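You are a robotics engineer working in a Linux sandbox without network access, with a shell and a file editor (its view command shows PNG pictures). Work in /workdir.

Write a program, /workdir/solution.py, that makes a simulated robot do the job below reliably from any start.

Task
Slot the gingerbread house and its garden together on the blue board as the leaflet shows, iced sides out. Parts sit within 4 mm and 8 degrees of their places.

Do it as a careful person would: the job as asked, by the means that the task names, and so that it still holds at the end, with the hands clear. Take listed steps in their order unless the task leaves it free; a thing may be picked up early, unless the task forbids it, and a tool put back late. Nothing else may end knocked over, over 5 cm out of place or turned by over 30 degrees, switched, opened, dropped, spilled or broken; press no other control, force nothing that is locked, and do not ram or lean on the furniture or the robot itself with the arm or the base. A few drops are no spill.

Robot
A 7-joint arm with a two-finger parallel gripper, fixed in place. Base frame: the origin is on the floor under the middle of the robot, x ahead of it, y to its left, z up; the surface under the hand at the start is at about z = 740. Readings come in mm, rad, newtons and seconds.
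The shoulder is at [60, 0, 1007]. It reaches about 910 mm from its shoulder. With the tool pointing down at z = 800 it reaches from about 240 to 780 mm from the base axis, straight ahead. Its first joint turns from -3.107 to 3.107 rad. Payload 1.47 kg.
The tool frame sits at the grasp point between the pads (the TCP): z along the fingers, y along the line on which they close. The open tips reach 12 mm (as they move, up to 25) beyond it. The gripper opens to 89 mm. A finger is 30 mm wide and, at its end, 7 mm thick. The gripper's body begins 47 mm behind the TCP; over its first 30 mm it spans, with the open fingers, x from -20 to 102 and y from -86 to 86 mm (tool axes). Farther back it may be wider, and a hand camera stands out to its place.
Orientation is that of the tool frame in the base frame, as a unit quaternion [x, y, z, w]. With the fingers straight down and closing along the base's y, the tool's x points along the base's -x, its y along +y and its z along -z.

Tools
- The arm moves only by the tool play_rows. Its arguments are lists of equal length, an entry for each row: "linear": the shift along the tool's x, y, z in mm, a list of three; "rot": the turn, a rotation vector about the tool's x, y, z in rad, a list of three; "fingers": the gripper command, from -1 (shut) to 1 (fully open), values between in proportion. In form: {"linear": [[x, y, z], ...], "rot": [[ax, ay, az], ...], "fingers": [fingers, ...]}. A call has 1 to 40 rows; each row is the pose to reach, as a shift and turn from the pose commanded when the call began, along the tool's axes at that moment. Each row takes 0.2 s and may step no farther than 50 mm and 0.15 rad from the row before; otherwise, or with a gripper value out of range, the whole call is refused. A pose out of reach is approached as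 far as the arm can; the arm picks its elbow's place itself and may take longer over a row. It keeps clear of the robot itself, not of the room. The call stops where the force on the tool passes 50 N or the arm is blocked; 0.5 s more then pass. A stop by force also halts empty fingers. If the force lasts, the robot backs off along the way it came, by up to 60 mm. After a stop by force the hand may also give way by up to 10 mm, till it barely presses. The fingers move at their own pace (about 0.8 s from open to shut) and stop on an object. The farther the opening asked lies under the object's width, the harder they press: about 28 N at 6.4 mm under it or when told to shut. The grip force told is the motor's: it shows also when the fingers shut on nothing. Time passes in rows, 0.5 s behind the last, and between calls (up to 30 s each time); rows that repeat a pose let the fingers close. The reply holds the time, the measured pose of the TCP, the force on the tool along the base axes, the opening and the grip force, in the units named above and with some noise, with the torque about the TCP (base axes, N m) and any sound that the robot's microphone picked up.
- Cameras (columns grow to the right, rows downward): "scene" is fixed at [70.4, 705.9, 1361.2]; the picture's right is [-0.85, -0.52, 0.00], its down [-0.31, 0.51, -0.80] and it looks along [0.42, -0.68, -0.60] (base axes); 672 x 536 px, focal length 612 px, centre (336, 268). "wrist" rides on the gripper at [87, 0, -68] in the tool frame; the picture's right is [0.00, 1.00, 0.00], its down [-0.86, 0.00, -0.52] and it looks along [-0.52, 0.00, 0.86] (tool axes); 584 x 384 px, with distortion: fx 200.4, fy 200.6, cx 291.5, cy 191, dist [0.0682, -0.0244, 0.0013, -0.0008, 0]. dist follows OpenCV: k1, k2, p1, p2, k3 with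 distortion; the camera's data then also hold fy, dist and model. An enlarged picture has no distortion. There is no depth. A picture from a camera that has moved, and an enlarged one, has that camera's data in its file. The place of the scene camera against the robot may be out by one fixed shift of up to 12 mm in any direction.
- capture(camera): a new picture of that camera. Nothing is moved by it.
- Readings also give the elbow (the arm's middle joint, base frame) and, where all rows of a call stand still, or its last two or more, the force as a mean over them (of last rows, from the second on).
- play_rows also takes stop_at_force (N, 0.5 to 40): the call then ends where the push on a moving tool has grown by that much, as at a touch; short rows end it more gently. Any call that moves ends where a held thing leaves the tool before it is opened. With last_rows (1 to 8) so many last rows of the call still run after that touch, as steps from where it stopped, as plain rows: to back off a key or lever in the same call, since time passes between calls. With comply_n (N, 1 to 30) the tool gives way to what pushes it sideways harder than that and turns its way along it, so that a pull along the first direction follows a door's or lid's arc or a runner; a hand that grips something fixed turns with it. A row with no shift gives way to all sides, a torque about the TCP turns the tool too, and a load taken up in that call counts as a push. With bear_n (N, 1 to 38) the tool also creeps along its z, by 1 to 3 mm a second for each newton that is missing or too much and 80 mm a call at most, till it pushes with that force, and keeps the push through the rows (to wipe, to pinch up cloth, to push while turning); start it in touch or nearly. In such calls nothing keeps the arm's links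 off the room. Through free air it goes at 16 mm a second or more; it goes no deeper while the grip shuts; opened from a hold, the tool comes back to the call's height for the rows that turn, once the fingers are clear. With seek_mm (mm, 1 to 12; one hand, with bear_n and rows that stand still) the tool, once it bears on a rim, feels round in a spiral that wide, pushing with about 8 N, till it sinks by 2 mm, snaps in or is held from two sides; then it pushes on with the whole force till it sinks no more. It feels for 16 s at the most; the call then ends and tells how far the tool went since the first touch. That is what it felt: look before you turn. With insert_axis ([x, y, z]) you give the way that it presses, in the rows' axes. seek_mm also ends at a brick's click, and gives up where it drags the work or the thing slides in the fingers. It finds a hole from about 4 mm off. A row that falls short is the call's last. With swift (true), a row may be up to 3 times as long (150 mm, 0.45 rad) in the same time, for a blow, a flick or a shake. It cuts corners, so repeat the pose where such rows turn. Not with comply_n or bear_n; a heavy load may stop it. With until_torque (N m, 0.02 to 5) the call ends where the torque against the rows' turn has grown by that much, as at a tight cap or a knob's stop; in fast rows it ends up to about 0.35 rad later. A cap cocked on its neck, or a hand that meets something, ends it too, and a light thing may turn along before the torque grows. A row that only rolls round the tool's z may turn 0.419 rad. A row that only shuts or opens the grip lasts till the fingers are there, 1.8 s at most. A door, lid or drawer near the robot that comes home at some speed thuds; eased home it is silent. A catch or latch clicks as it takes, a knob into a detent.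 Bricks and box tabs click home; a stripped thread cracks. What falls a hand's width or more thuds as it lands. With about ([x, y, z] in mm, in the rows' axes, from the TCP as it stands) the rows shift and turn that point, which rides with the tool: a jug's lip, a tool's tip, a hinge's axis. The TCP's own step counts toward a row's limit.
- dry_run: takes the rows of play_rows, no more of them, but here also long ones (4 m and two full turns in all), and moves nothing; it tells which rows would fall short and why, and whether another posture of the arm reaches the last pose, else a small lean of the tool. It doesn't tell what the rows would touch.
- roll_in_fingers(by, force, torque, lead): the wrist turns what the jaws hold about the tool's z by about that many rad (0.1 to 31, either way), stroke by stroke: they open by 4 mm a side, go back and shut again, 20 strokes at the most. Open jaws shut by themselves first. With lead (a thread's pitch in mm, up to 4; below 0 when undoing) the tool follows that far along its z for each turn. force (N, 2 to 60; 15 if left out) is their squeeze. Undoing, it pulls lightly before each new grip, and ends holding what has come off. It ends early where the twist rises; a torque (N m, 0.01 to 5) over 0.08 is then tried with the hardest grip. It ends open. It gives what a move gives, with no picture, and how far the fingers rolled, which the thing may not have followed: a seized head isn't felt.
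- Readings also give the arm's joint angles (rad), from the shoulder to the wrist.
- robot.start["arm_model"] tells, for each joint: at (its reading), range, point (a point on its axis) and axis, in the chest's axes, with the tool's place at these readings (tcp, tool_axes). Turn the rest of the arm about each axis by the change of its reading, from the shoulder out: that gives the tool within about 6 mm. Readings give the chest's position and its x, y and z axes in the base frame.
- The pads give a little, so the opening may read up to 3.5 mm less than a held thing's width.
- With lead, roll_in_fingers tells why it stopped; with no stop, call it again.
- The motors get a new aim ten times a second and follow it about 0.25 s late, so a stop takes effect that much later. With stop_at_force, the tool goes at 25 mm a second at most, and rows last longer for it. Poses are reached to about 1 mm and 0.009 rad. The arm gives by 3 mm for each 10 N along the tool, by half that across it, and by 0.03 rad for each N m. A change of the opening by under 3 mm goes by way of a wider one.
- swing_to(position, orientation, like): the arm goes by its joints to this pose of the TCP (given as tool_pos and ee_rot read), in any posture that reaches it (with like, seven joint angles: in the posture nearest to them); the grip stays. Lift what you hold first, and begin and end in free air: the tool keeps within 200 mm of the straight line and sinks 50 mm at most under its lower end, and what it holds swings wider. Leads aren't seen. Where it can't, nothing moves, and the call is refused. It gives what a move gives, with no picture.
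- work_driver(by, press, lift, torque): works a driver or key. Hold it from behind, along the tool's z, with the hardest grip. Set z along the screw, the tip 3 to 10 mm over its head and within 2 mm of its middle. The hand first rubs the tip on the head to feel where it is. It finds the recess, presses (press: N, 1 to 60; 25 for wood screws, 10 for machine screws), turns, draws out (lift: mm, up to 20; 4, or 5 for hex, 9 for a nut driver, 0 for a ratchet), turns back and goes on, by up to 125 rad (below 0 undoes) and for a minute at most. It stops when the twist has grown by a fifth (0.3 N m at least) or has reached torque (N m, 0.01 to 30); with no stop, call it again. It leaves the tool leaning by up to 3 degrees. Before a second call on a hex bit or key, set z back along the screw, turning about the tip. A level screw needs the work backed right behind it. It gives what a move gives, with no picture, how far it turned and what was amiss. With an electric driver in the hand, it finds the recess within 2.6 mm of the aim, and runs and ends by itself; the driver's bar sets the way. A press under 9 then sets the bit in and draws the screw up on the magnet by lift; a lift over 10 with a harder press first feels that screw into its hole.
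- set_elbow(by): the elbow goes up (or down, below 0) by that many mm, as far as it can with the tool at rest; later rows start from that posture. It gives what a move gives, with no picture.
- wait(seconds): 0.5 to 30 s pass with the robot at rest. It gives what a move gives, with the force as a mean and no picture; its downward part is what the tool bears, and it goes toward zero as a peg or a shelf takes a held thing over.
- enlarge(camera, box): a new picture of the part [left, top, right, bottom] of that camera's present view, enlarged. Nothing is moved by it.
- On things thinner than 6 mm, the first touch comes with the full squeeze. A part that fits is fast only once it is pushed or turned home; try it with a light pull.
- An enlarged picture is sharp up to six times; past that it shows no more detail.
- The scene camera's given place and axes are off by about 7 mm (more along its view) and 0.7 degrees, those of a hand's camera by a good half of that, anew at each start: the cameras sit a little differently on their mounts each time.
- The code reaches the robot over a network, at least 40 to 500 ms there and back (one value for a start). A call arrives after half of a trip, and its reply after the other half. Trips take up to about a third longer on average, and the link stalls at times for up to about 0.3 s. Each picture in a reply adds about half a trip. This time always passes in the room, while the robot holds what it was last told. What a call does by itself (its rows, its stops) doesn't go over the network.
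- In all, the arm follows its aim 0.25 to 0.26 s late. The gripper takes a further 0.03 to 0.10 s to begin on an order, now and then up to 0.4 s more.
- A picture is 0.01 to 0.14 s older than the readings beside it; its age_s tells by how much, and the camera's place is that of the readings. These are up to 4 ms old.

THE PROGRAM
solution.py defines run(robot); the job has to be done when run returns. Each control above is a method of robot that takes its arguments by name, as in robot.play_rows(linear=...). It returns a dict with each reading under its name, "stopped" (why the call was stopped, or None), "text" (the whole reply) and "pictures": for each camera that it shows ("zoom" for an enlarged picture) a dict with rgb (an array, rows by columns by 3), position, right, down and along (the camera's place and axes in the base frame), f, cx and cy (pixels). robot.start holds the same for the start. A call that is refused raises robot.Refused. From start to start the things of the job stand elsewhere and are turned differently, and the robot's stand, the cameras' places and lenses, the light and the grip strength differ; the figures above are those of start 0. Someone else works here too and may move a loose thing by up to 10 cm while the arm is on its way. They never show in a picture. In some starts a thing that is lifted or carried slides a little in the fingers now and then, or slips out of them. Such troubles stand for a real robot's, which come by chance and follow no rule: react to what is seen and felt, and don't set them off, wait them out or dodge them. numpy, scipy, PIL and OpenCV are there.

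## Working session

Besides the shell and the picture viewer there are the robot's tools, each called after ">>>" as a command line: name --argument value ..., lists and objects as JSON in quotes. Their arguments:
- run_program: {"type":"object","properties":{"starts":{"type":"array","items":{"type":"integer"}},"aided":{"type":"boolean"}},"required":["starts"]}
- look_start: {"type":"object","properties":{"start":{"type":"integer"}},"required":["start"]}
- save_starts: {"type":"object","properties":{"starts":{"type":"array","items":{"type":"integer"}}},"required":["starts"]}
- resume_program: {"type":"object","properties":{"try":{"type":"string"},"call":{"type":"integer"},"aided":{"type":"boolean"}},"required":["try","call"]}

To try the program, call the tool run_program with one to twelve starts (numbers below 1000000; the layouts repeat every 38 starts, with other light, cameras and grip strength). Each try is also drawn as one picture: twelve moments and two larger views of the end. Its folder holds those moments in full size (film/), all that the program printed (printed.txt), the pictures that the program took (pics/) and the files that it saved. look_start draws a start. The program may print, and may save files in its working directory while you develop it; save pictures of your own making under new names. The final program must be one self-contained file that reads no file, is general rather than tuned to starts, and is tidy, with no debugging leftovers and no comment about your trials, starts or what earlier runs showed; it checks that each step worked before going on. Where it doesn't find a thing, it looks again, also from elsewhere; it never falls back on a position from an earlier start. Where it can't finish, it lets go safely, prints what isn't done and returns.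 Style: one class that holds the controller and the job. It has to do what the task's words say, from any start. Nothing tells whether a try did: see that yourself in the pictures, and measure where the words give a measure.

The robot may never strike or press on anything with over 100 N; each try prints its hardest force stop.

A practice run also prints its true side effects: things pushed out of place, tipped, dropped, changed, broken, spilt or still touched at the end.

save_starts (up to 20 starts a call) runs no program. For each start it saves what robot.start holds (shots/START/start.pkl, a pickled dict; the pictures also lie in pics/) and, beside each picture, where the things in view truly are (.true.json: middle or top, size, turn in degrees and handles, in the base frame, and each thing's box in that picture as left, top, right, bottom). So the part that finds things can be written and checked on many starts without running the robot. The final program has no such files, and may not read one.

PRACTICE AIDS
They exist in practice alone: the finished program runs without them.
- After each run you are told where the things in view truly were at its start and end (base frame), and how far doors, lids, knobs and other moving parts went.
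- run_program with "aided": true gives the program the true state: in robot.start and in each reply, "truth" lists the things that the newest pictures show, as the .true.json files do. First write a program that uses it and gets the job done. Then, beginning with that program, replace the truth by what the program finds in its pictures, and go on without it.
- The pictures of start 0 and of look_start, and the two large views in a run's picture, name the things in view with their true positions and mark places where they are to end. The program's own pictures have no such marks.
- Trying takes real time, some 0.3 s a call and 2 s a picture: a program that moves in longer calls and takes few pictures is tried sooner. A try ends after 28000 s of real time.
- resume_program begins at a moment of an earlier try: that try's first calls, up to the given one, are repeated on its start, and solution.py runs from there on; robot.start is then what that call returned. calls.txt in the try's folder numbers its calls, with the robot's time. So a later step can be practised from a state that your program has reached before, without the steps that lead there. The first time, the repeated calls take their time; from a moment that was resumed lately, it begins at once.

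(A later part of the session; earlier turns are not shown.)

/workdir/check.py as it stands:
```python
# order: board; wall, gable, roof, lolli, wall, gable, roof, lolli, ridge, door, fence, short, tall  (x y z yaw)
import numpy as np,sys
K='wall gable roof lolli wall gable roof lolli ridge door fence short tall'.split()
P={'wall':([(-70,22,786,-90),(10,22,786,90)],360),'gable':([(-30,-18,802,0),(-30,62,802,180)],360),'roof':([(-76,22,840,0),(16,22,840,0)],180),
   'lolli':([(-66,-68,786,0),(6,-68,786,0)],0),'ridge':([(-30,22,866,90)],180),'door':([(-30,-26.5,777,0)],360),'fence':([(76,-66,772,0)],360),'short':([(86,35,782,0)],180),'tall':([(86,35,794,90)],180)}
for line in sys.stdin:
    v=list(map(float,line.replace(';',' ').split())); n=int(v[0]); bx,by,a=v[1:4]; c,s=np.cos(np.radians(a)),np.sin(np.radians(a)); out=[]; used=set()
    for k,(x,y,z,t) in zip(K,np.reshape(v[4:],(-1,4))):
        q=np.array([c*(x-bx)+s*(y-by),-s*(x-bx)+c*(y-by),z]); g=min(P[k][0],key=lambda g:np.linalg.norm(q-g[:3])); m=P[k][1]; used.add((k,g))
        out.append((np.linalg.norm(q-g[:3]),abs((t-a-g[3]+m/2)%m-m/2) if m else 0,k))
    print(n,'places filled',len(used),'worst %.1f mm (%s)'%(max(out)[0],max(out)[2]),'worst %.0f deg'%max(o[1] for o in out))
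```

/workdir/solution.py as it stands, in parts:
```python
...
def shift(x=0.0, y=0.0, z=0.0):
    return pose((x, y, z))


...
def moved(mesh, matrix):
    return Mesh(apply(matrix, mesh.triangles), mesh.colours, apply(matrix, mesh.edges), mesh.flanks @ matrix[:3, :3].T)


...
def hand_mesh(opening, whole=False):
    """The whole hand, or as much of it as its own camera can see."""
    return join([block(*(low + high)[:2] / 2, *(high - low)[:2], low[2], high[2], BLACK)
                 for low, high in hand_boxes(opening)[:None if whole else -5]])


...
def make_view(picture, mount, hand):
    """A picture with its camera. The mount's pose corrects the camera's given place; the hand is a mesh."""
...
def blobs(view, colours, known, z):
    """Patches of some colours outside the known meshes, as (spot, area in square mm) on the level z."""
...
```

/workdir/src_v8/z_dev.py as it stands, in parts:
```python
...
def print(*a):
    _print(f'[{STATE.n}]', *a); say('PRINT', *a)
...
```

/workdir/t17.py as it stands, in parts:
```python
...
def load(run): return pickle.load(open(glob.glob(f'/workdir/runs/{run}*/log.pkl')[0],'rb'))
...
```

```bash
cd /workdir && python check.py <<'E'
129 500 -58 -98; 532 9 786 172; 487 -25 802 -98; 531 16 840 82; 432 -54 786 0; 521 -70 786 -8; 566 -36 802 82; 520 -76 840 -98; 442 18 786 0; 526 -30 866 172; 478 -24 777 -97; 424 -124 772 -99; 522 -148 782 82; 523 -147 794 173
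130 588 4 -87; 607 75 786 -177; 570 32 802 -86; 605 81 840 94; 521 -6 786 0; 611 -5 786 3; 649 38 802 94; 612 -11 840 94; 517 66 786 0; 609 35 866 -176; 560 31 777 -86; 527 -76 772 -87; 627 -80 782 93; 628 -80 794 3
131 409 -14 -19; 350 30 786 -109; 374 -21 802 -19; 344 33 840 161; 325 -59 786 0; 425 4 786 71; 400 55 802 161; 430 2 840 -19; 393 -81 786 0; 387 17 866 71; 372 -29 777 -19; 460 -102 772 -19; 502 -9 782 161; 502 -9 794 70
132 512 8 -5; 444 36 786 -95; 480 -7 802 -5; 437 37 840 175; 439 -56 786 0; 524 30 786 85; 487 73 802 175; 529 29 840 -5; 513 -61 786 0; 484 33 866 86; 480 -15 777 -5; 582 -63 772 -4; 600 36 782 176; 600 36 794 85
133 507 -27 -165; 580 -30 786 105; 532 -2 802 -165; 586 -28 840 15; 551 56 786 0; 503 -51 786 -75; 552 -80 802 15; 497 -52 840 15; 483 36 786 0; 542 -41 866 -75; 529 5 777 -166; 416 16 772 -165; 433 -83 782 15; 434 -83 794 -75
134 424 -2 29; 351 -16 786 -61; 406 -31 802 29; 346 -18 840 29; 400 -95 786 0; 422 23 786 119; 367 39 802 -151; 427 27 840 29; 461 -59 786 0; 386 4 866 118; 410 -40 777 28; 522 -23 772 28; 482 70 782 -152; 482 69 794 119
135 527 58 -164; 600 57 786 105; 552 85 802 -164; 518 35 840 15; 503 124 786 0; 523 35 786 -75; 573 7 802 16; 607 58 840 -165; 571 143 786 0; 562 46 866 -75; 548 92 777 -165; 435 102 772 -164; 454 2 782 -164; 455 2 794 -75
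136 466 90 -5; 398 119 786 -95; 435 75 802 -5; 392 121 840 -5; 466 22 786 0; 478 112 786 85; 441 155 802 175; 484 113 840 -5; 394 26 786 0; 438 117 866 85; 433 66 777 -5; 537 19 772 -4; 555 119 782 176; 555 118 794 85
137 491 8 -83; 504 80 786 -173; 469 35 802 -83; 503 86 840 97; 424 -4 786 0; 513 1 786 7; 549 45 802 97; 513 -6 840 -83; 414 68 786 0; 509 41 866 -174; 461 35 777 -84; 434 -75 772 -84; 535 -73 782 97; 534 -73 794 6
E
ls runs/047_start135/pics | wc -l; ls runs/047_start135/film; sed -n '225,300p' runs/047_start135/calls.txt | tr '\n' ';' | cut -c1-2500
```

```text
129 places filled 13 worst 2.3 mm (roof) worst 1 deg
130 places filled 13 worst 1.8 mm (gable) worst 1 deg
131 places filled 13 worst 2.3 mm (lolli) worst 1 deg
132 places filled 13 worst 2.4 mm (lolli) worst 1 deg
133 places filled 13 worst 2.2 mm (lolli) worst 1 deg
134 places filled 13 worst 2.0 mm (roof) worst 1 deg
135 places filled 13 worst 2.6 mm (roof) worst 1 deg
136 places filled 13 worst 2.5 mm (roof) worst 1 deg
137 places filled 13 worst 3.1 mm (lolli) worst 1 deg
882
00_0s.png
01_84s.png
02_145s.png
03_291s.png
04_459s.png
05_784s.png
06_963s.png
07_1321s.png
08_1628s.png
09_2225s.png
10_2598s.png
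11_3009s.png
225 421.2 s swing_to;226 422.4 s wait;227 422.6 s enlarge;228 425.8 s swing_to;229 427.5 s play_rows;230 429.6 s play_rows;231 430.8 s wait;232 430.9 s enlarge;233 435.7 s play_rows;234 437.6 s play_rows;235 439.1 s play_rows;236 440.6 s play_rows;237 443.9 s play_rows;238 445.7 s play_rows;239 447.6 s swing_to;240 448.8 s wait;241 449.0 s enlarge;242 452.4 s swing_to;243 453.6 s wait;244 453.8 s enlarge;245 458.0 s swing_to;246 459.2 s wait;247 459.4 s enlarge;248 463.4 s swing_to;249 464.6 s wait;250 464.8 s enlarge;251 467.9 s swing_to;252 469.1 s wait;253 469.5 s enlarge;254 471.2 s swing_to;255 472.4 s wait;256 472.6 s enlarge;257 474.5 s swing_to;258 475.7 s wait;259 475.9 s enlarge;260 479.8 s swing_to;261 482.6 s swing_to;262 483.9 s wait;263 484.1 s enlarge;264 486.4 s swing_to;265 487.6 s wait;266 487.8 s enlarge;267 491.6 s swing_to;268 492.7 s wait;269 492.9 s enlarge;270 495.1 s swing_to;271 496.2 s wait;272 496.5 s enlarge;273 504.6 s swing_to;274 505.8 s wait;275 506.0 s enlarge;276 509.2 s swing_to;277 510.4 s wait;278 510.6 s enlarge;279 516.8 s swing_to;280 518.7 s play_rows;281 520.8 s play_rows;282 525.5 s play_rows;283 528.6 s play_rows;284 531.3 s play_rows;285 533.2 s play_rows;286 534.9 s swing_to;287 536.1 s wait;288 536.3 s enlarge;289 539.7 s swing_to;290 540.9 s wait;291 541.1 s enlarge;292 544.5 s swing_to;293 545.6 s wait;294 545.8 s enlarge;295 549.0 s swing_to;296 550.2 s wait;297 550.4 s enlarge;298 555.1 s swing_to;299 557.0 s play_rows;300 559.0 s play_rows;
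```

View /workdir/runs/047_start135/film.png

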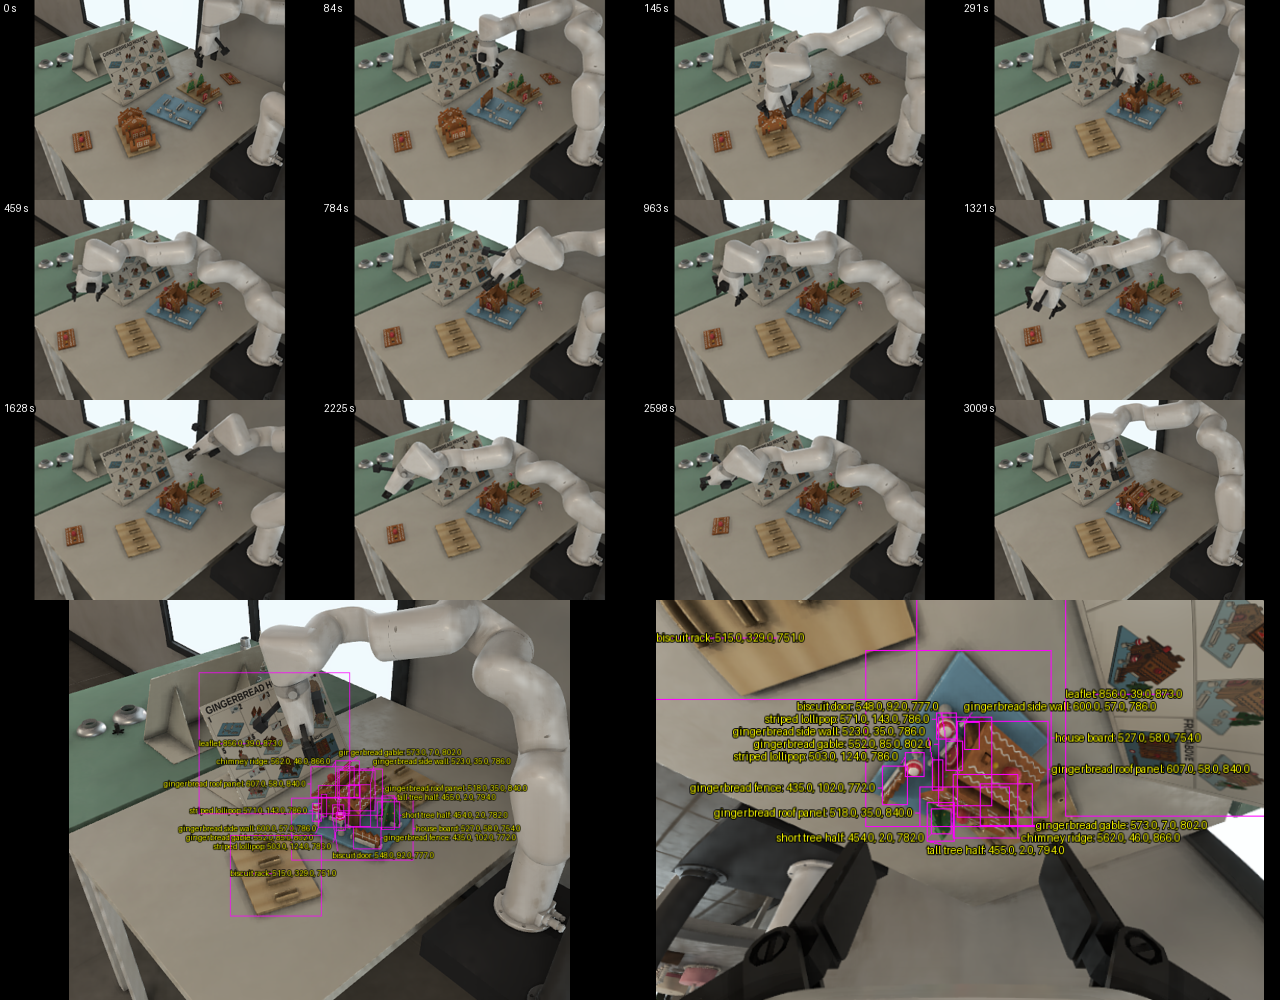

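```bash
cd /workdir && cat > t54.py <<'E'
import solution as S, numpy as np, json, cv2, glob, sys, re
from types import SimpleNamespace as N
np.set_printoptions(precision=0,suppress=True)
R='runs/047_start135'
calls=[l.split() for l in open(R+'/calls.txt') if l[0].isdigit()]
name={int(c[0]):c[-1] for c in calls}; T={int(c[0]):float(c[1]) for c in calls}
mount=N(pose=np.eye(4)); hand=S.moved(S.hand_mesh(80),S.shift(z=5000))
def view(n):
    d=json.load(open(f'{R}/pics/{n:03d}_zoom.json')); d['rgb']=cv2.imread(f'{R}/pics/{n:03d}_zoom.png')[...,::-1]
    return d
print({k:v for k,v in view(277+1).items() if k!='rgb'})
runs=[n for n in sorted(name) if 225<n<1440 and name[n]=='play_rows' and name[n-1]!='play_rows' and name[n+3]=='play_rows']
print(len(runs),runs)
for n in runs:
    k=max(m for m in name if m<n and name[m]=='enlarge'); d=view(k)
    v=S.make_view(d,mount,hand)
    b=[x for x in S.blobs(v,[S.BISCUIT,S.RED],[],750) if x[1]>3000 and x[0][1]>430]
    cnt=next(j for j in range(20) if name[n+j]!='play_rows')
    print(n,T[n],cnt,[round(T[n+j]-T[n+j-1],1) for j in range(cnt)],[(x[0][:2],round(x[1])) for x in b])
E
python t54.py 2>&1 | cut -c1-200
```

```text
Traceback (most recent call last):
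  File "/workdir/t54.py", line 11, in <module>
    print({k:v for k,v in view(277+1).items() if k!='rgb'})
                          ~~~~^^^^^^^
  File "/workdir/t54.py", line 9, in view
    d=json.load(open(f'{R}/pics/{n:03d}_zoom.json')); d['rgb']=cv2.imread(f'{R}/pics/{n:03d}_zoom.png')[...,::-1]
                ~~~~^^^^^^^^^^^^^^^^^^^^^^^^^^^^^^^
FileNotFoundError: [Errno 2] No such file or directory: 'runs/047_start135/pics/278_zoom.json'
```

```bash
cd /workdir && sed -i 's#pics/{n:03d}#pics/{n-1:03d}#g' t54.py; ls runs/047_start135/pics | grep -E "^27" | tr '\n' ' '; python t54.py 2>&1 | cut -c1-220
```

```text
270_zoom.json 270_zoom.png Traceback (most recent call last):
  File "/workdir/t54.py", line 11, in <module>
    print({k:v for k,v in view(277+1).items() if k!='rgb'})
                          ~~~~^^^^^^^
  File "/workdir/t54.py", line 9, in view
    d=json.load(open(f'{R}/pics/{n-1:03d}_zoom.json')); d['rgb']=cv2.imread(f'{R}/pics/{n-1:03d}_zoom.png')[...,::-1]
                ~~~~^^^^^^^^^^^^^^^^^^^^^^^^^^^^^^^^^
FileNotFoundError: [Errno 2] No such file or directory: 'runs/047_start135/pics/277_zoom.json'
```

```bash
cd /workdir && ls runs/047_start135/pics | grep json | sed 's/_zoom.json//' | sort -n | sed -n '55,100p' | tr '\n' ' '; echo; grep enlarge runs/047_start135/calls.txt | cut -d' ' -f1 | sed -n '55,100p' | tr '\n' ' '; grep -c enlarge runs/047_start135/calls.txt;  ls runs/047_start135/pics | grep -c json; ls runs/047_start135/pics | grep json | sort -n | head -3;  grep enlarge runs/047_start135/calls.txt | head -2; cat runs/047_start135/pics/270_zoom.json | head -c 600
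```

```text
206 207 211 212 220 221 224 231 237 245 246 249 250 258 259 262 265 270 280 283 287 290 293 296 299 304 307 310 313 316 320 330 334 337 340 351 354 357 360 371 374 377 380 384 388 391 
177 178 185 186 189 196 201 208 209 212 213 220 221 224 227 232 241 244 247 250 253 256 259 263 266 269 272 275 278 288 291 294 297 307 310 313 316 326 329 332 335 338 342 345 348 351 439
441
000_scene.json
000_wrist.json
004_zoom.json
3 5.2 s enlarge
4 5.5 s enlarge
{"position": [690.3, 575.1, 937.4], "right": [0.7918, -0.6108, -0.0005], "down": [-0.6063, -0.786, 0.1205], "along": [-0.074, -0.0951, -0.9927], "f": 414.4, "cx": 296.2, "cy": 121.3, "age_s": 0.046}
```

```bash
cd /workdir && cmp solution.py final_b.py && echo same && wc -l solution.py && python -c "import ast;ast.parse(open('solution.py').read());print('parses')" && awk 'length>120' solution.py | wc -l && grep -n -i -E "open\(|pickle|truth|debug|trace|start [0-9]|earlier run|trial" solution.py | head -20; grep -n "^class \|^def " solution.py
```

```text
same
2027 solution.py
parses
0
687:    trials = [make_thing(thing.kind, shift(*offset) @ thing.pose) for offset in offsets]
688:    for trial in trials:
689:        fit(views, [loose(trial, doubt * np.repeat((0.6, 0.4), 3))], without(others, [thing]), doubt)
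690:    thing.pose = trials[np.argmax([trial.merit for trial in trials] - 0.4 * np.linalg.norm(offsets, axis=1))].pose
733:                trial = make_thing(thing.kind, guess, thing.mesh)
734:                fit(views, [loose(trial, ON_TABLE)], known, 0.06 * size.max() + 4)
735:                best = max(best, trial, key=lambda each: each.support)
764:    trials = []
766:        trials.append(make_thing("lollipop", guesses[ridge.argmax()]))
767:        ridge[guesses[:, :3, 2] @ trials[-1].pose[:3, 2] > 0.9] = -1
768:        fit(views, [loose(trials[-1], ANYHOW)], known, 4)
769:    return max(trials, key=lambda trial: trial.support)
776:    trials = [fit_lollipop(views, spot, known, table) for _, spot, _ in patches[:6]]
777:    return max([SimpleNamespace(pose=None, support=0.5), *trials], key=lambda each: each.support).pose
842:        trials = [make_thing(thing.kind, each) for each in poses]
843:        for trial in trials:
844:            fit(views, [loose(trial, ANYHOW)], known, 6)
845:        return max(trials, key=lambda trial: trial.merit)
22:def pose(position=(0, 0, 0), rotation=None):
30:def shift(x=0.0, y=0.0, z=0.0):
34:def turn(axis, degrees):
38:def nudge(six):
43:def as_six(matrix):
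47:def inverse(matrix):
51:def apply(matrix, points):
55:def unit(vectors):
59:def bearing_of(vector):
64:def slanted(spot, bearing, slope):
69:def gap_between(a, b):
83:def triangulate(ring):
100:def loft(rings, colour, closed=True):
120:def join(meshes):
124:def moved(mesh, matrix):
128:def block(x, y, length, width, foot, top, colour, bevel=0.0):
136:def slab(length, width, thickness, radius, colour):
148:def lathe(profile, colour, x=0.0, y=0.0, sides=16, closed=True):
155:def plate(half_outline, colour, thickness=6.5):
164:def bounds(mesh):
169:def lattice(low, high, spacing):
174:def cast(mesh, origin, rays):
201:def gable_outline():
210:def board_mesh():
223:def rack_mesh(slots, sockets=()):
229:def roof_mesh():
236:def lollipop_mesh():
272:def plate_frame(kind):
279:def forward(model, joints):
296:def solve_joints(model, goals, joints, steps=40):
317:def arm_model(start):
324:def beyond_reach(model, tools):
332:def within_reach(model, tool, spare=14):
340:def posture(model, tools, near=None):
368:def tip_depth(opening):
373:def hand_boxes(opening):
387:def hand_mesh(opening, whole=False):
393:def box_corners(boxes):
400:def box_gaps(boxes, points):
406:def surface_points(mesh, spacing):
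418:def arm_line(model, joints):
425:def arm_mesh(model, joints):
441:def make_thing(kind, place, mesh=None, base=None):
447:def without(things, gone):
452:def supposing(thing, place):
461:def extent(thing, margin):
466:def world_mesh(things):
470:def camera_pose(picture):
475:def make_view(picture, mount, hand):
488:def camera(view):
492:def project(view, points):
498:def rays_through(view, pixels):
504:def on_level(view, pixels, z):
509:def in_picture(view, pixels, margin=0):
513:def colour_map(view):
521:def shadow_map(view, meshes):
531:def blobs(view, colours, known, z):
540:def pixel_grid(view, mesh, count):
548:def match(view, mesh, rest, spot, radius):
573:def outline(view, mesh, scene):
598:def seek_edges(view, line, reach):
616:def edge_equations(view, thing, scene, free, doubt):
638:def loose(body, spread, frame=None):
645:def fit(views, free, others, doubt):
685:def shift_fit(views, thing, others, offsets, doubt):
700:def is_part(thing):
704:def grouped(base, riders):
710:def rack_parts(rack):
714:def unexplained(views, colours, known, z):
721:def find_solid(views, thing, known, table):
739:def sample(view, image, points):
744:def fit_lollipop(views, spot, known, table):
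772:def find_lollipop(views, known, table):
780:def evidence(view, thing, known, points):
797:def likely_spots(views, thing, known, table):
806:def climb(scores, turns, middles, chance):
820:def fit_plate(views, thing, spot, known, table):
857:def icing_share(view, thing, others):
873:def nearest_approach(first, second):
883:def find_leaflet(views, table):
975:def pinch(tilt, pad_x, pad_z=25.0):
980:def uphill(tool):
985:def face_holds(kind, face):
996:def edge_holds(kind, face):
1010:def rescue_holds(kind):
1018:def untwisted(thing):
1026:def grasps(thing, rescue):
1076:def as_far_as_taken(grip, taken, lens):
1084:def shoves(points, bearing, table, flat):
1105:def free_run(points, others, offsets, slack):
1111:def rests(kind):
1121:def as_it_lies(thing):
1128:def tipped(mesh, rest, bearing, angle):
1136:def seats(kind):
1151:def entry_offsets(kind, seat):
1157:def lean(tools):
1162:def turned_like(kind, place, model):
1168:def seating_errors(kind, place):
1174:def misfit(thing, place):
1184:def mate_drift(mate, place, goal):
1211:class HouseBuilder:
2026:def run(robot):
```

```bash
cd /workdir && grep -n "def plan_shove" -A75 src/h_job.py; grep -n "def shoves" -A50 src/g_steps.py
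```

```text
305:    def plan_shove(self, thing):
306-        """The best way to push or drag a part that can't be gripped to where it has more room; None for no way."""
307-        skin, points, options = self.skin(thing), self.obstacles(thing), []
308-        others = cKDTree(points[points[:, 2] > skin[:, 2].min() + 2.5])
309-        flat = thing.kind != "lollipop" and abs((thing.pose @ plate_frame(thing.kind))[2, 1]) > 0.9
310-        for bearing in range(0, 360, 15):
311-            course = shift(*thing.pose[:3, 3]) @ turn("z", bearing)
312-            ways = np.outer(np.arange(0, 81, 5), course[:3, 0])
313-            trail = skin + ways[:free_run(skin, others, ways, 4), None]
314-            rooms = np.minimum(others.query([trail, trail + 50 * UP])[0], 60).mean(axis=(0, 2))
315-            spots = trail[..., :2].mean(axis=1)
316-            beyond = np.abs(spots - spots.clip(self.ground.min(axis=0), self.ground.max(axis=0))).sum(axis=1)
317-            merits = rooms / 4 - np.linalg.norm(spots - (450, 0), axis=1) / 25 - beyond
318-            tried = sum(max(gap_between(course, each)) < 20 for each in thing.shoves)
319-            for last in {merits.argmax(), merits.argmax() // 2}:
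320-                if merits[last] > merits[0] + 0.3:
321-                    for tool, cost, drag in shoves(skin, bearing, self.table, flat):
322-                        way = ways[last] + (0 if drag else 6) * course[:3, 0]
323-                        cost += self.strain(np.array([tool, shift(*way) @ tool]), 60 * UP).max()
324-                        options.append((cost - merits[last] + 3 * tried, tool, way, drag, course))
325-        for cost, tool, way, drag, course in sorted(options, key=lambda option: option[0]):
326-            if cost < np.inf and self.clearance(np.linspace(tool, shift(*way) @ tool, 12), 0, thing) > 3:
327-                touch = SimpleNamespace(grip=inverse(tool) @ thing.pose, back=np.eye(4))
328-                plan = self.approach(thing, thing.pose, touch, [60 * UP], 0)
329-                if plan.cost < np.inf:
330-                    plan.start, plan.way, plan.drag, plan.course = tool, way, drag, course
331-                    return plan
332-        return None
333-
334-    # ------------------------------------------------------------ looking
335-
336-    def lens(self):
337-        """The camera's given pose in the tool's frame."""
338-        return nudge(np.mean(self.lenses, axis=0))
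339-
340-    def enlarged(self, name, place, points):
341-        """A picture from a camera at some place, enlarged round some points."""
342-        full = self.robot.start["pictures"][name]
343-        size = np.array(full["rgb"].shape[1::-1])
344-        middle = half = size / 2
345-        if points is not None:
346-            local = apply(inverse(place), points)
347-            pixels = (full["cx"], full["cy"]) + full["f"] * local[:, :2] / np.maximum(local[:, 2:], 20)
348-            pixels = np.clip(pixels, 0, size)
349-            half = size * np.clip((np.ptp(pixels, axis=0) / size).max() * 0.55, 0.09, 0.5)
350-            middle = np.clip((pixels.min(axis=0) + pixels.max(axis=0)) / 2, half, size - half)
351-        box = np.r_[middle - half, middle + half].round().astype(int).tolist()
352-        return self.robot.enlarge(camera=name, box=box)["pictures"]["zoom"]
353-
354-    def picture(self, points=None):
355-        """A view from the hand's camera."""
356-        self.note(self.robot.wait(seconds=0.5), self.aim)
357-        picture = self.enlarged("wrist", self.tool @ self.lens() @ self.mount.pose, points)
358-        self.lenses.append(as_six(inverse(self.tool) @ camera_pose(picture)))
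359-        tool = camera_pose(picture) @ inverse(self.lens())
360-        view = make_view(picture, self.mount, moved(hand_mesh(self.reply["grip_width"]), tool))
361-        view.tool = tool
362-        return view
363-
364-    def side_views(self, points=None):
365-        """A view from the room's camera, or none if that camera's place isn't known well."""
366-        if not self.tripod.trusted:
367-            return []
368-        picture = self.enlarged("scene", camera_pose(self.robot.start["pictures"]["scene"]) @ self.tripod.pose, points)
369-        hand = moved(hand_mesh(self.reply["grip_width"], whole=True), self.tool)
370-        return [make_view(picture, self.tripod, join([hand, arm_mesh(self.model, self.joints)]))]
371-
372-    def look(self, points, toward, distance=240):
373-        """A view of some points from travelling height, as nearly from the given direction as the arm allows."""
374-        target = (points.min(axis=0) + points.max(axis=0)) / 2
375-        homeward = unit(np.r_[self.model.points[1, :2] - target[:2], 0])
376-        options = []
377-        for blend, roll in product((0, 0.3, -0.3, 0.6, -0.6, 1, -1, 1.5), range(0, 360, 20)):
378-            along = -unit(unit(toward) + blend * homeward + 0.5 * abs(blend) * UP)
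379-            right = unit(np.cross(along, (1, 0, 0)))
380-            tool = pose(target - distance * along, np.c_[right, np.cross(along, right), along])
173:def shoves(points, bearing, table, flat):
174-    """Yields ways to move some points in one direction with the shut hand: its pose at first, a cost, and whether
175-    it drags them from above, as it can if they lie flat. Otherwise it pushes them from behind."""
176-    axes = shift(*points[:, :2].mean(axis=0), table) @ turn("z", bearing)
177-    points = apply(inverse(axes), points)
178-    lanes = [(aside, points[np.abs(points[:, 1] - aside) < 6]) for aside in (0, -15, 15, -30, 30)]
179-    patches = [points[np.linalg.norm(points[:, :2] - spot, axis=1) < 10]
180-               for spot in product((0, 12, 24), (0, -12, 12)) if flat]
181-    spots = [np.r_[patch[:, :2].mean(axis=0), patch[:, 2].max() + 4] for patch in patches if len(patch) > 12]
182-    for yaw, tilt, roll in product(range(0, 360, 45), (0, 20, 40), (0, -20, 20)):
183-        tool = turn("z", yaw) @ turn("x", roll) @ pinch(tilt, 0)
184-        tips = apply(tool, list(product((-16, 16), (-7, 7), [tip_depth(0)])))
185-        front, low = tips[(tips @ (1, 0, -0.01)).argmax()], tips[tips[:, 2] < tips[:, 2].min() + 1].mean(axis=0)
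186-        for aside, lane in lanes:
187-            if len(lane):
188-                x, _, z = lane[(lane @ (1, 0, -0.2)).argmin()]
189-                yield axes @ shift(*(x - 6, aside, max(z - 4, 2)) - front) @ tool, abs(aside) / 15, False
190-        for spot in spots:
191-            yield axes @ shift(*spot - low) @ tool, 1 + np.linalg.norm(spot[:2] - (12, 0)) / 15, True
192-
193-
194-def free_run(points, others, offsets, slack):
195-    """Through how many of some offsets in a row some points go before they run into the points of a tree."""
196-    touching = (others.query(points + offsets[:, None], distance_upper_bound=3.5)[0] < np.inf).sum(axis=1)
197-    return np.logical_and.accumulate(touching <= 1.3 * np.minimum.accumulate(touching) + slack).sum()
198-
199-
200-def rests(kind):
201-    """The poses in which a part lies on level ground round the origin, with its foot toward +x."""
202-    if kind == "roof":
203-        return [np.eye(4)]
204-    if kind == "lollipop":
205-        return [shift(z=BALL_RADIUS) @ turn("y", -81) @ turn("z", 180)]
206-    middle = bounds(MESHES[kind]).mean(axis=0)
207-    return [shift(z=3.5) @ turn("y", -90) @ turn("z", yaw) @ shift(*-middle) for yaw in (90, -90)]
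208-
209-
210-def as_it_lies(thing):
211-    """A part turned as it is, but on level ground round the origin."""
212-    rotation = untwisted(thing)[:3, :3]
213-    points = thing.mesh.edges[:, 0] @ rotation.T
214-    return pose(-np.r_[points[:, :2].mean(axis=0), points[:, 2].min()], rotation)
215-
216-
217-def tipped(mesh, rest, bearing, angle):
218-    """A pose in which a mesh lies on the ground, raised about its farthest edge in one direction."""
219-    axes = turn("z", bearing)
220-    x, _, z = apply(inverse(axes) @ rest, mesh.edges[:, 0]).T
221-    hinge = axes @ shift(x[z < z.min() + 4].max(), 0, z.min())
222-    return hinge @ turn("y", angle) @ inverse(hinge) @ rest
223-
```

```bash
cd /workdir && grep -n "def shove" -A45 src/h_job.py | sed -n 1,70p; cat t54.py; cat runs/047_start135/printed.txt; ls runs/047_start135 | head
```

```text
629:    def shove(self, thing, plan):
630-        """Moves a part along with the shut fingers, until it meets something at the most."""
631-        thing.shoves.append(plan.course)
632-        self.swing(plan.top, plan.joints)
633-        self.set_fingers(0.0)
634-        self.come_down(plan.hover)
635-        if plan.drag:
636-            self.follow([plan.start, shift(z=-8) @ plan.start], (5, 1), stop_at_force=2)
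637-            self.follow([self.aim] * 3 + [shift(*plan.way) @ self.aim], 3, stop_at_force=6, bear_n=2.5)
638-            self.aim = self.tool
639-        else:
640-            self.follow([plan.start, shift(*plan.way) @ plan.start], 4, stop_at_force=4)
641-        thing.pose, thing.lost = shift(*(self.tool - plan.start)[:2, 3]) @ thing.pose, True
642-        self.withdraw(shift(*3 * UP - 5 * unit(plan.way)) @ self.aim)
643-
644-    def let_go(self, plan, place, *way_out):
645-        self.held.pose, self.held.base = place, plan.base
646-        self.held = self.grip = None
647-        self.set_fingers(plan.grasp.release)
648-        self.withdraw(*(stop @ plan.grasp.back for stop in (self.aim, *way_out)))
649-
650-    def lay_down(self, plan):
651-        """Lowers the held part at a plan's goal until it touches, and lets it go."""
652-        contact = plan.goal @ inverse(self.grip)
653-        close, hover = (shift(*offset) @ contact for offset in plan.put.offsets)
654-        self.swing(plan.put.top, plan.put.joints)
655-        self.come_down(hover)
656-        self.follow([close, contact], (5, 2), stop_at_force=3)
657-        self.held.lost = True
658-        self.let_go(plan, plan.goal, close, hover)
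659-
660-    def mates(self, kind):
661-        """The placed parts that a kind of part slots into, with their places."""
662-        return [(thing, STEPS[step][1]) for step, thing in self.placed.items() if thing.kind == HANDLING[kind].mate]
663-
664-    def line_up(self, base, seat):
665-        """Measures the held part, which may have slid, against a seat in the board or a rack.
666-
667-        Returns the part's goal and the pose to command for it.
668-        """
669-        thing, mates = self.held, self.mates(self.held.kind) if base is self.board else []
670-        thing.pose = self.tool @ self.grip
671-        points = np.r_[extent(thing, 8), extent(make_thing(thing.kind, base.pose @ seat), 45)]
672-        view = self.picture(points)
673-        views = self.side_views(points) + [view]
674-        thing.pose = view.tool @ self.grip
import solution as S, numpy as np, json, cv2, glob, sys, re
from types import SimpleNamespace as N
np.set_printoptions(precision=0,suppress=True)
R='runs/047_start135'
calls=[l.split() for l in open(R+'/calls.txt') if l[0].isdigit()]
name={int(c[0]):c[-1] for c in calls}; T={int(c[0]):float(c[1]) for c in calls}
mount=N(pose=np.eye(4)); hand=S.moved(S.hand_mesh(80),S.shift(z=5000))
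def view(n):
    d=json.load(open(f'{R}/pics/{n-1:03d}_zoom.json')); d['rgb']=cv2.imread(f'{R}/pics/{n-1:03d}_zoom.png')[...,::-1]
    return d
print({k:v for k,v in view(277+1).items() if k!='rgb'})
runs=[n for n in sorted(name) if 225<n<1440 and name[n]=='play_rows' and name[n-1]!='play_rows' and name[n+3]=='play_rows']
print(len(runs),runs)
for n in runs:
    k=max(m for m in name if m<n and name[m]=='enlarge'); d=view(k)
    v=S.make_view(d,mount,hand)
    b=[x for x in S.blobs(v,[S.BISCUIT,S.RED],[],750) if x[1]>3000 and x[0][1]>430]
    cnt=next(j for j in range(20) if name[n+j]!='play_rows')
    print(n,T[n],cnt,[round(T[n+j]-T[n+j-1],1) for j in range(cnt)],[(x[0][:2],round(x[1])) for x in b])
Part 8: the fingers didn't shut on the roof
Part 8: the roof isn't where it was
Part 8: no roof can be reached
Part 8: no roof can be reached
Part 8: no roof can be reached
Part 8: no roof can be reached
Part 8: no roof can be reached
Part 8: no roof can be reached
Part 8: no roof can be reached
The house and its garden stand.
calls.txt
film
film.png
pics
printed.txt
solution.py
```

```bash
cd /workdir && grep -n "bear_n" runs/047_start135/calls.txt | cut -c1-400 | head -60; wc -l runs/047_start135/calls.txt; head -c 1500 runs/047_start135/calls.txt
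```

```text
1596 runs/047_start135/calls.txt
1 3.8 s swing_to
2 5.0 s wait
3 5.2 s enlarge
4 5.5 s enlarge
5 7.3 s swing_to
6 8.5 s wait
7 8.7 s enlarge
8 9.1 s enlarge
9 11.0 s swing_to
10 12.2 s wait
11 12.4 s enlarge
12 12.7 s enlarge
13 16.5 s swing_to
14 17.7 s wait
15 17.9 s enlarge
16 20.3 s swing_to
17 21.5 s wait
18 21.7 s enlarge
19 24.7 s swing_to
20 25.9 s wait
21 26.1 s enlarge
22 28.6 s swing_to
23 29.9 s wait
24 30.1 s enlarge
25 44.8 s swing_to
26 46.0 s wait
27 46.1 s enlarge
28 49.2 s swing_to
29 50.9 s play_rows
30 52.6 s play_rows
31 53.8 s wait
32 54.1 s enlarge
33 59.0 s play_rows
34 60.5 s play_rows
35 63.6 s play_rows
36 66.6 s swing_to
37 67.8 s wait
38 68.0 s enlarge
39 68.3 s enlarge
40 71.7 s play_rows
41 72.8 s wait
42 73.0 s enlarge
43 73.3 s enlarge
44 78.1 s play_rows
45 79.5 s play_rows
46 82.0 s play_rows
47 83.7 s play_rows
48 86.3 s swing_to
49 87.5 s wait
50 87.7 s enlarge
51 88.0 s enlarge
52 91.9 s swing_to
53 93.1 s wait
54 93.3 s enlarge
55 97.0 s swing_to
56 98.7 s play_rows
57 100.4 s play_rows
58 101.6 s wait
59 101.8 s enlarge
60 106.4 s play_rows
61 107.9 s play_rows
62 110.6 s play_rows
63 113.1 s swing_to
64 114.3 s wait
65 114.5 s enlarge
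66 114.8 s enlarge
67 117.9 s play_rows
68 119.1 s wait
69 119.3 s enlarge
70 119.6 s enlarge
71 124.4 s play_rows
72 126.1 s play_rows
73 128.4 s play_rows
74 130.2 s play_rows
75 136.1 s swing_to
76 137.3 s wait
77 137.5 s enlarge
78 137.8 s enlarge
79 144.8 s swing_to
80 146.0 s wait
81 146.2 s enlarge
82 149.1 s swing_to
83 150.8 s p
```

```bash
cd /workdir && ls runs/047_start135/pics | wc -l; ls runs/047_start135/pics | head -12; grep -c enlarge runs/047_start135/calls.txt; python - <<'E'
R='runs/047_start135'
calls=[l.split() for l in open(R+'/calls.txt') if l[0].isdigit()]
s=''
last=0
for c in calls[215:520]:
    t=float(c[1]); s+=f"{c[0]}:{c[-1][0]}({t-last:.1f}) "; last=t
print(s)
E
```

```text
882
000_scene.json
000_scene.png
000_wrist.json
000_wrist.png
004_zoom.json
004_zoom.png
005_zoom.json
005_zoom.png
008_zoom.json
008_zoom.png
009_zoom.json
009_zoom.png
439
216:p(404.4) 217:p(1.8) 218:s(4.3) 219:w(1.3) 220:e(0.1) 221:e(0.3) 222:s(4.1) 223:w(1.1) 224:e(0.3) 225:s(3.5) 226:w(1.2) 227:e(0.2) 228:s(3.2) 229:p(1.7) 230:p(2.1) 231:w(1.2) 232:e(0.1) 233:p(4.8) 234:p(1.9) 235:p(1.5) 236:p(1.5) 237:p(3.3) 238:p(1.8) 239:s(1.9) 240:w(1.2) 241:e(0.2) 242:s(3.4) 243:w(1.2) 244:e(0.2) 245:s(4.2) 246:w(1.2) 247:e(0.2) 248:s(4.0) 249:w(1.2) 250:e(0.2) 251:s(3.1) 252:w(1.2) 253:e(0.4) 254:s(1.7) 255:w(1.2) 256:e(0.2) 257:s(1.9) 258:w(1.2) 259:e(0.2) 260:s(3.9) 261:s(2.8) 262:w(1.3) 263:e(0.2) 264:s(2.3) 265:w(1.2) 266:e(0.2) 267:s(3.8) 268:w(1.1) 269:e(0.2) 270:s(2.2) 271:w(1.1) 272:e(0.3) 273:s(8.1) 274:w(1.2) 275:e(0.2) 276:s(3.2) 277:w(1.2) 278:e(0.2) 279:s(6.2) 280:p(1.9) 281:p(2.1) 282:p(4.7) 283:p(3.1) 284:p(2.7) 285:p(1.9) 286:s(1.7) 287:w(1.2) 288:e(0.2) 289:s(3.4) 290:w(1.2) 291:e(0.2) 292:s(3.4) 293:w(1.1) 294:e(0.2) 295:s(3.2) 296:w(1.2) 297:e(0.2) 298:s(4.7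) 299:p(1.9) 300:p(2.0) 301:p(5.0) 302:p(2.8) 303:p(2.7) 304:p(2.0) 305:s(3.2) 306:w(1.2) 307:e(0.2) 308:s(3.3) 309:w(1.2) 310:e(0.2) 311:s(3.4) 312:w(1.2) 313:e(0.2) 314:s(3.7) 315:w(1.2) 316:e(0.2) 317:s(6.4) 318:p(1.9) 319:p(1.9) 320:p(4.7) 321:p(6.7) 322:p(2.5) 323:p(2.0) 324:s(1.4) 325:w(1.2) 326:e(0.2) 327:s(1.6) 328:w(1.2) 329:e(0.2) 330:s(3.3) 331:w(1.1) 332:e(0.2) 333:s(1.8) 334:w(1.2) 335:e(0.2) 336:s(1.8) 337:w(1.2) 338:e(0.2) 339:s(3.4) 340:s(1.8) 341:w(1.2) 342:e(0.2) 343:s(1.9) 344:w(1.2) 345:e(0.2) 346:s(3.5) 347:w(1.1) 348:e(0.2) 349:s(2.1) 350:w(1.2) 351:e(0.2) 352:s(6.8) 353:w(1.3) 354:e(0.1) 355:s(3.8) 356:w(1.2) 357:e(0.2) 358:s(5.6) 359:p(2.3) 360:p(2.3) 361:p(4.7) 362:p(6.7) 363:p(2.5) 364:p(2.0) 365:s(1.8) 366:w(1.2) 367:e(0.2) 368:s(3.0) 369:w(1.3) 370:e(0.2) 371:s(3.1) 372:w(1.3) 373:e(0.2) 374:s(1.7) 375:w(1.2) 376:e(0.2) 377:s(1.8) 378:w(1.2) 379:e(0.2) 380:s(2.8) 381:s(2.5) 382:w(1.2) 383:e(0.2) 384:s(2.7) 385:w(1.2) 386:e(0.1) 387:s(2.8) 388:w(1.2) 389:e(0.2) 390:s(2.1) 391:w(1.2) 392:e(0.2) 393:s(9.3) 394:w(1.2) 395:e(0.2) 396:s(3.8) 397:w(1.2) 398:e(0.2) 399:s(5.0) 400:p(1.9) 401:p(1.9) 402:p(5.1) 403:p(6.8) 404:p(3.2) 405:p(2.0) 406:s(3.4) 407:w(1.3) 408:e(0.1) 409:s(3.5) 410:w(1.2) 411:e(0.2) 412:s(4.0) 413:w(1.2) 414:e(0.2) 415:s(1.7) 416:w(1.2) 417:e(0.2) 418:s(1.8) 419:w(1.2) 420:e(0.2) 421:s(3.5) 422:s(1.8) 423:w(1.2) 424:e(0.2) 425:s(1.9) 426:w(1.2) 427:e(0.2) 428:s(2.9) 429:w(1.2) 430:e(0.2) 431:s(2.8) 432:w(1.2) 433:e(0.2) 434:s(8.4) 435:w(1.2) 436:e(0.3) 437:s(3.7) 438:w(1.3) 439:e(0.1) 440:s(6.1) 441:p(1.9) 442:p(1.8) 443:p(5.5) 444:p(6.7) 445:p(3.1) 446:p(2.0) 447:s(1.7) 448:w(1.2) 449:e(0.2) 450:s(3.1) 451:w(1.2) 452:e(0.2) 453:s(2.7) 454:w(1.3) 455:e(0.2) 456:s(1.8) 457:w(1.2) 458:e(0.2) 459:s(1.7) 460:w(1.2) 461:e(0.2) 462:s(3.0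) 463:s(1.8) 464:w(1.1) 465:e(0.3) 466:s(1.9) 467:w(1.2) 468:e(0.2) 469:s(2.7) 470:w(1.2) 471:e(0.2) 472:s(2.4) 473:w(1.2) 474:e(0.2) 475:s(7.6) 476:w(1.2) 477:e(0.2) 478:s(3.8) 479:w(1.2) 480:e(0.3) 481:s(4.5) 482:p(1.9) 483:p(1.9) 484:p(4.9) 485:p(6.7) 486:p(2.5) 487:p(2.0) 488:s(2.0) 489:w(1.2) 490:e(0.2) 491:s(2.1) 492:w(1.3) 493:e(0.2) 494:s(3.1) 495:w(1.2) 496:e(0.2) 497:s(1.7) 498:w(1.3) 499:e(0.2) 500:s(1.8) 501:w(1.2) 502:e(0.3) 503:s(3.3) 504:s(2.5) 505:w(1.2) 506:e(0.2) 507:s(2.6) 508:w(1.2) 509:e(0.2) 510:s(2.8) 511:w(1.2) 512:e(0.2) 513:s(2.3) 514:w(1.2) 515:e(0.2) 516:s(6.2) 517:w(1.2) 518:e(0.2) 519:s(4.6) 520:w(1.2) 
```

```bash
cd /workdir && sed -n '/def follow/,/def come_down/p' src/h_job.py; sed -n '/def fetch\b/,$p' src/h_job.py | head -5; sed -n '700,820p' src/h_job.py
```

```text
    def follow(self, poses, step=30.0, **options):
        """Takes the tool straight from pose to pose, in rows of the given lengths. Tells whether it got there."""
        rows = [self.aim]
        for goal, length in zip(poses, np.broadcast_to(step, len(poses))):
            start, six = rows[-1], as_six(inverse(rows[-1]) @ goal)
            count = max(1, int(np.ceil(max(np.linalg.norm(six[:3]) / length, np.linalg.norm(six[3:]) / 0.1))))
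            rows += [start @ nudge(six * (k + 1) / count) for k in range(count)]
        for first in range(1, len(rows), 40):
            sixes = np.array([as_six(inverse(self.aim) @ row) for row in rows[first:first + 40]])
            end = self.aim @ nudge(sixes[-1])
            self.note(self.robot.play_rows(linear=sixes[:, :3].tolist(), rot=sixes[:, 3:].tolist(),
                                           fingers=[2 * self.opening / WIDEST - 1] * len(sixes), **options), end)
            if self.reply["stopped"] or gap_between(self.aim, end)[0] > 15:
                return False
        return True

    def glide(self, poses, step=30.0):
        """The same through free air, where nothing should stop it. The arm gets a second go to change its posture."""
        if not (self.follow(poses, step) or not self.reply["stopped"] and self.follow(poses, step)):
            raise RuntimeError(f"a move fell short: {self.reply['stopped'] or 'out of reach'}")

    def set_fingers(self, opening):
        if opening != self.opening:
            self.opening = opening
            self.follow([self.aim] * 2)

    def swing(self, tool, joints, splits=5):
        """Takes the tool to a pose by the joints, in two halves over a higher point if the straight way isn't free."""
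        way = forward(self.model, np.linspace(self.joints, joints, 25))[0]
        spots = way[:, :3, 3]
        astray = np.linalg.norm(np.cross(spots - spots[0], unit(spots[-1] - spots[0])), axis=1).max()
        heights = [self.lowest(each, self.held, self.grip) for each in way]
        level = min(heights[0], heights[-1])
        if splits and min(heights) < level - 15 or splits > 2 and (
                astray > 150 or self.clearance(way[2:-2], self.opening, self.held, self.grip) < 10):
            over = shift(z=max(0, level + 9 * splits - heights[12])) @ way[12]
            middle = solve_joints(self.model, within_reach(self.model, over)[None], [(self.joints + joints) / 2], 6)[0]
            self.swing(forward(self.model, middle)[0][0], middle[0], splits - 1)
            return self.swing(tool, joints, splits - 1)
        try:
            self.note(self.robot.swing_to(position=tool[:3, 3].tolist(), like=joints.tolist(),
                                          orientation=Rotation.from_matrix(tool[:3, :3]).as_quat().tolist()), tool)
        except self.robot.Refused:
            self.follow([*way[2:-2:2], tool])
        if gap_between(self.tool, tool)[0] > 15:    # the arm may not have settled yet
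            self.note(self.robot.wait(seconds=0.5), self.aim)
        distance, angle = gap_between(self.tool, tool)
        if distance > 15 or angle > 5:
            self.aim = self.tool
            raise RuntimeError("the arm didn't get to where it should")

    def come_down(self, hover):
    def fetch(self, step):
        """Picks up a part for a step, by way of the table and a rack if need be. Returns the plan for it."""
        kind, place = STEPS[step]
        if sum(thing.kind == kind for thing in self.things) < sum(each == kind for each, _ in STEPS[:step + 1]):
            self.find_all([], [kind])
        for aside in FEELING:
            goal, contact = self.line_up(base, seat)
            axis, contact = goal[:3, 2], shift(*goal[:3, :2] @ aside) @ contact
            entry, hover = (shift(*offset) @ contact for offset in entry_offsets(thing.kind, goal))
            slid = max(0, axis @ (contact[:3, 3] - (goal @ inverse(self.source.grasp.grip))[:3, 3]))
            way = [hover, entry] + [shift(*axis * depth) @ contact for depth in (handling.entry - 5, 5, -1 - slid)]
            self.follow(way, (5, 3, 2, 5, 1.5), stop_at_force=handling.push)
            way_out = [stop for stop in (entry, hover) if (stop - self.tool)[:3, 3] @ axis > 0]
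            if (self.tool - contact)[:3, 3] @ axis > home:
                contact = self.line_up(base, seat)[1]
            if (self.tool - contact)[:3, 3] @ axis <= home:
                return self.let_go(plan, goal, *way_out)
            self.glide(way_out, 8)
        raise RuntimeError(f"the {thing.kind} wouldn't go in")

    def put_back(self):
        """Returns the held part to where it was taken from, to be gripped in another way next time."""
        self.held.failed_grips.append(self.source.grasp.grip)
        self.withdraw()
        if self.source.base and self.source.base is not self.board:
            try:
                return self.slot_in(self.source)
            except RuntimeError as trouble:
                print("Putting it back:", trouble)
                self.withdraw()
        if self.held:
            self.lay_down(self.source)

    # ------------------------------------------------------------ the steps

    def fetch(self, step):
        """Picks up a part for a step, by way of the table and a rack if need be. Returns the plan for it."""
        kind, place = STEPS[step]
        if sum(thing.kind == kind for thing in self.things) < sum(each == kind for each, _ in STEPS[:step + 1]):
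            self.find_all([], [kind])
        spare = [thing for thing in without(self.things, self.placed.values()) if thing.kind == kind]
        for thing in sorted(spare, key=lambda thing: not thing.handled):
            for _ in range(4):
                views = self.inspect(thing)
                plan = self.plan_move(thing, place)
                if plan is None:
                    if thing.base or not (plan := self.plan_shove(thing)):
                        break
                    self.shove(thing, plan)
                    continue
                self.pick(thing, views, plan)
                if plan.base is self.board:
                    return plan
                if plan.base:
                    self.slot_in(plan)
                else:
                    self.lay_down(plan)
        raise RuntimeError(f"no {kind} can be reached")

    def sits(self, step, thing):
        """Looks whether a part sits in the place of a step; when in doubt, from a second side too."""
        views = []
        for aside in (0, 1):
            place = self.board.pose @ STEPS[step][1]
            outward = {"roof": 0.3 * place[:3, 2], "lollipop": -self.board.pose[:3, 1]}.get(thing.kind, -place[:3, 1])
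            points = np.r_[extent(make_thing(thing.kind, place), 10), extent(self.board, 0)]
            view = self.look(points, UP + 0.8 * outward + 0.5 * aside * unit(np.cross(outward, UP)), 280)
            views += self.side_views(points) + [view]
            thing.pose = turned_like(thing.kind, place, thing.pose)
            shift_fit(views, thing, self.things, seating_errors(thing.kind, place), 2.5)
            mates = [loose(mate, SEATED) for mate, _ in self.mates(thing.kind)]
            self.measure(views, self.board, [loose(thing, LET_GO)] + mates, 5)
            self.expect(self.board, 0.65)
            if thing.support > 0.55:
                self.check_icing(view, thing)
            distance, angle = misfit(thing, self.board.pose @ STEPS[step][1])
            if thing.support > 0.55 and distance < 3.5 + aside / 2 and angle < 7 + aside:
                return True
        thing.lost = thing.support < 0.55
        return False

    def do_step(self, step):
        kind = STEPS[step][0]
        for thing in without(self.riders(self.board), self.placed.values()):
            if thing.kind == kind and self.sits(step, thing):
                break
        else:
            plan, thing = self.fetch(step), self.held
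            self.slot_in(plan)
            if not self.sits(step, thing):
                raise RuntimeError(f"the {kind} doesn't sit in its place")
        self.placed[step] = thing

    def review(self):
        """Looks at the whole from two sides, and takes the parts that no longer sit off the list of placed ones."""
        points = np.r_[extent(self.board, 0), extent(self.board, -40) + 140 * UP]
        views = [self.look(points, UP + 0.7 * side * self.board.pose[:3, :2].sum(axis=1), 300) for side in (1, -1)]
        self.measure(views, self.board, [loose(thing, LET_GO) for thing in self.placed.values()], 4)
        self.expect(self.board, 0.65)
        locked = {HANDLING[thing.kind].mate for thing in self.placed.values()}
        doubtful = [step for step, thing in self.placed.items() if thing.kind not in locked
                    and (thing.support < 0.55 or misfit(thing, self.board.pose @ STEPS[step][1])[0] > 3.5)]
        for step in doubtful:
            if not self.sits(step, self.placed[step]):
                del self.placed[step]

    def clear_hand(self):
        if self.held:
            self.put_back()
        self.withdraw()

    def persist(self, name, action, *arguments):
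        """Does something; as long as it goes wrong, sets things right and tries again. Tells whether it worked."""
        for _ in range(TRIES):
            try:
                self.clear_hand()
                for thing in self.things:
                    if thing.lost:
                        self.track_down(thing)
                action(*arguments)
                return True
            except (RuntimeError, ValueError, IndexError, cv2.error, self.robot.Refused) as trouble:
                print(f"{name}: {trouble}")
        return False

    def missing(self):
```

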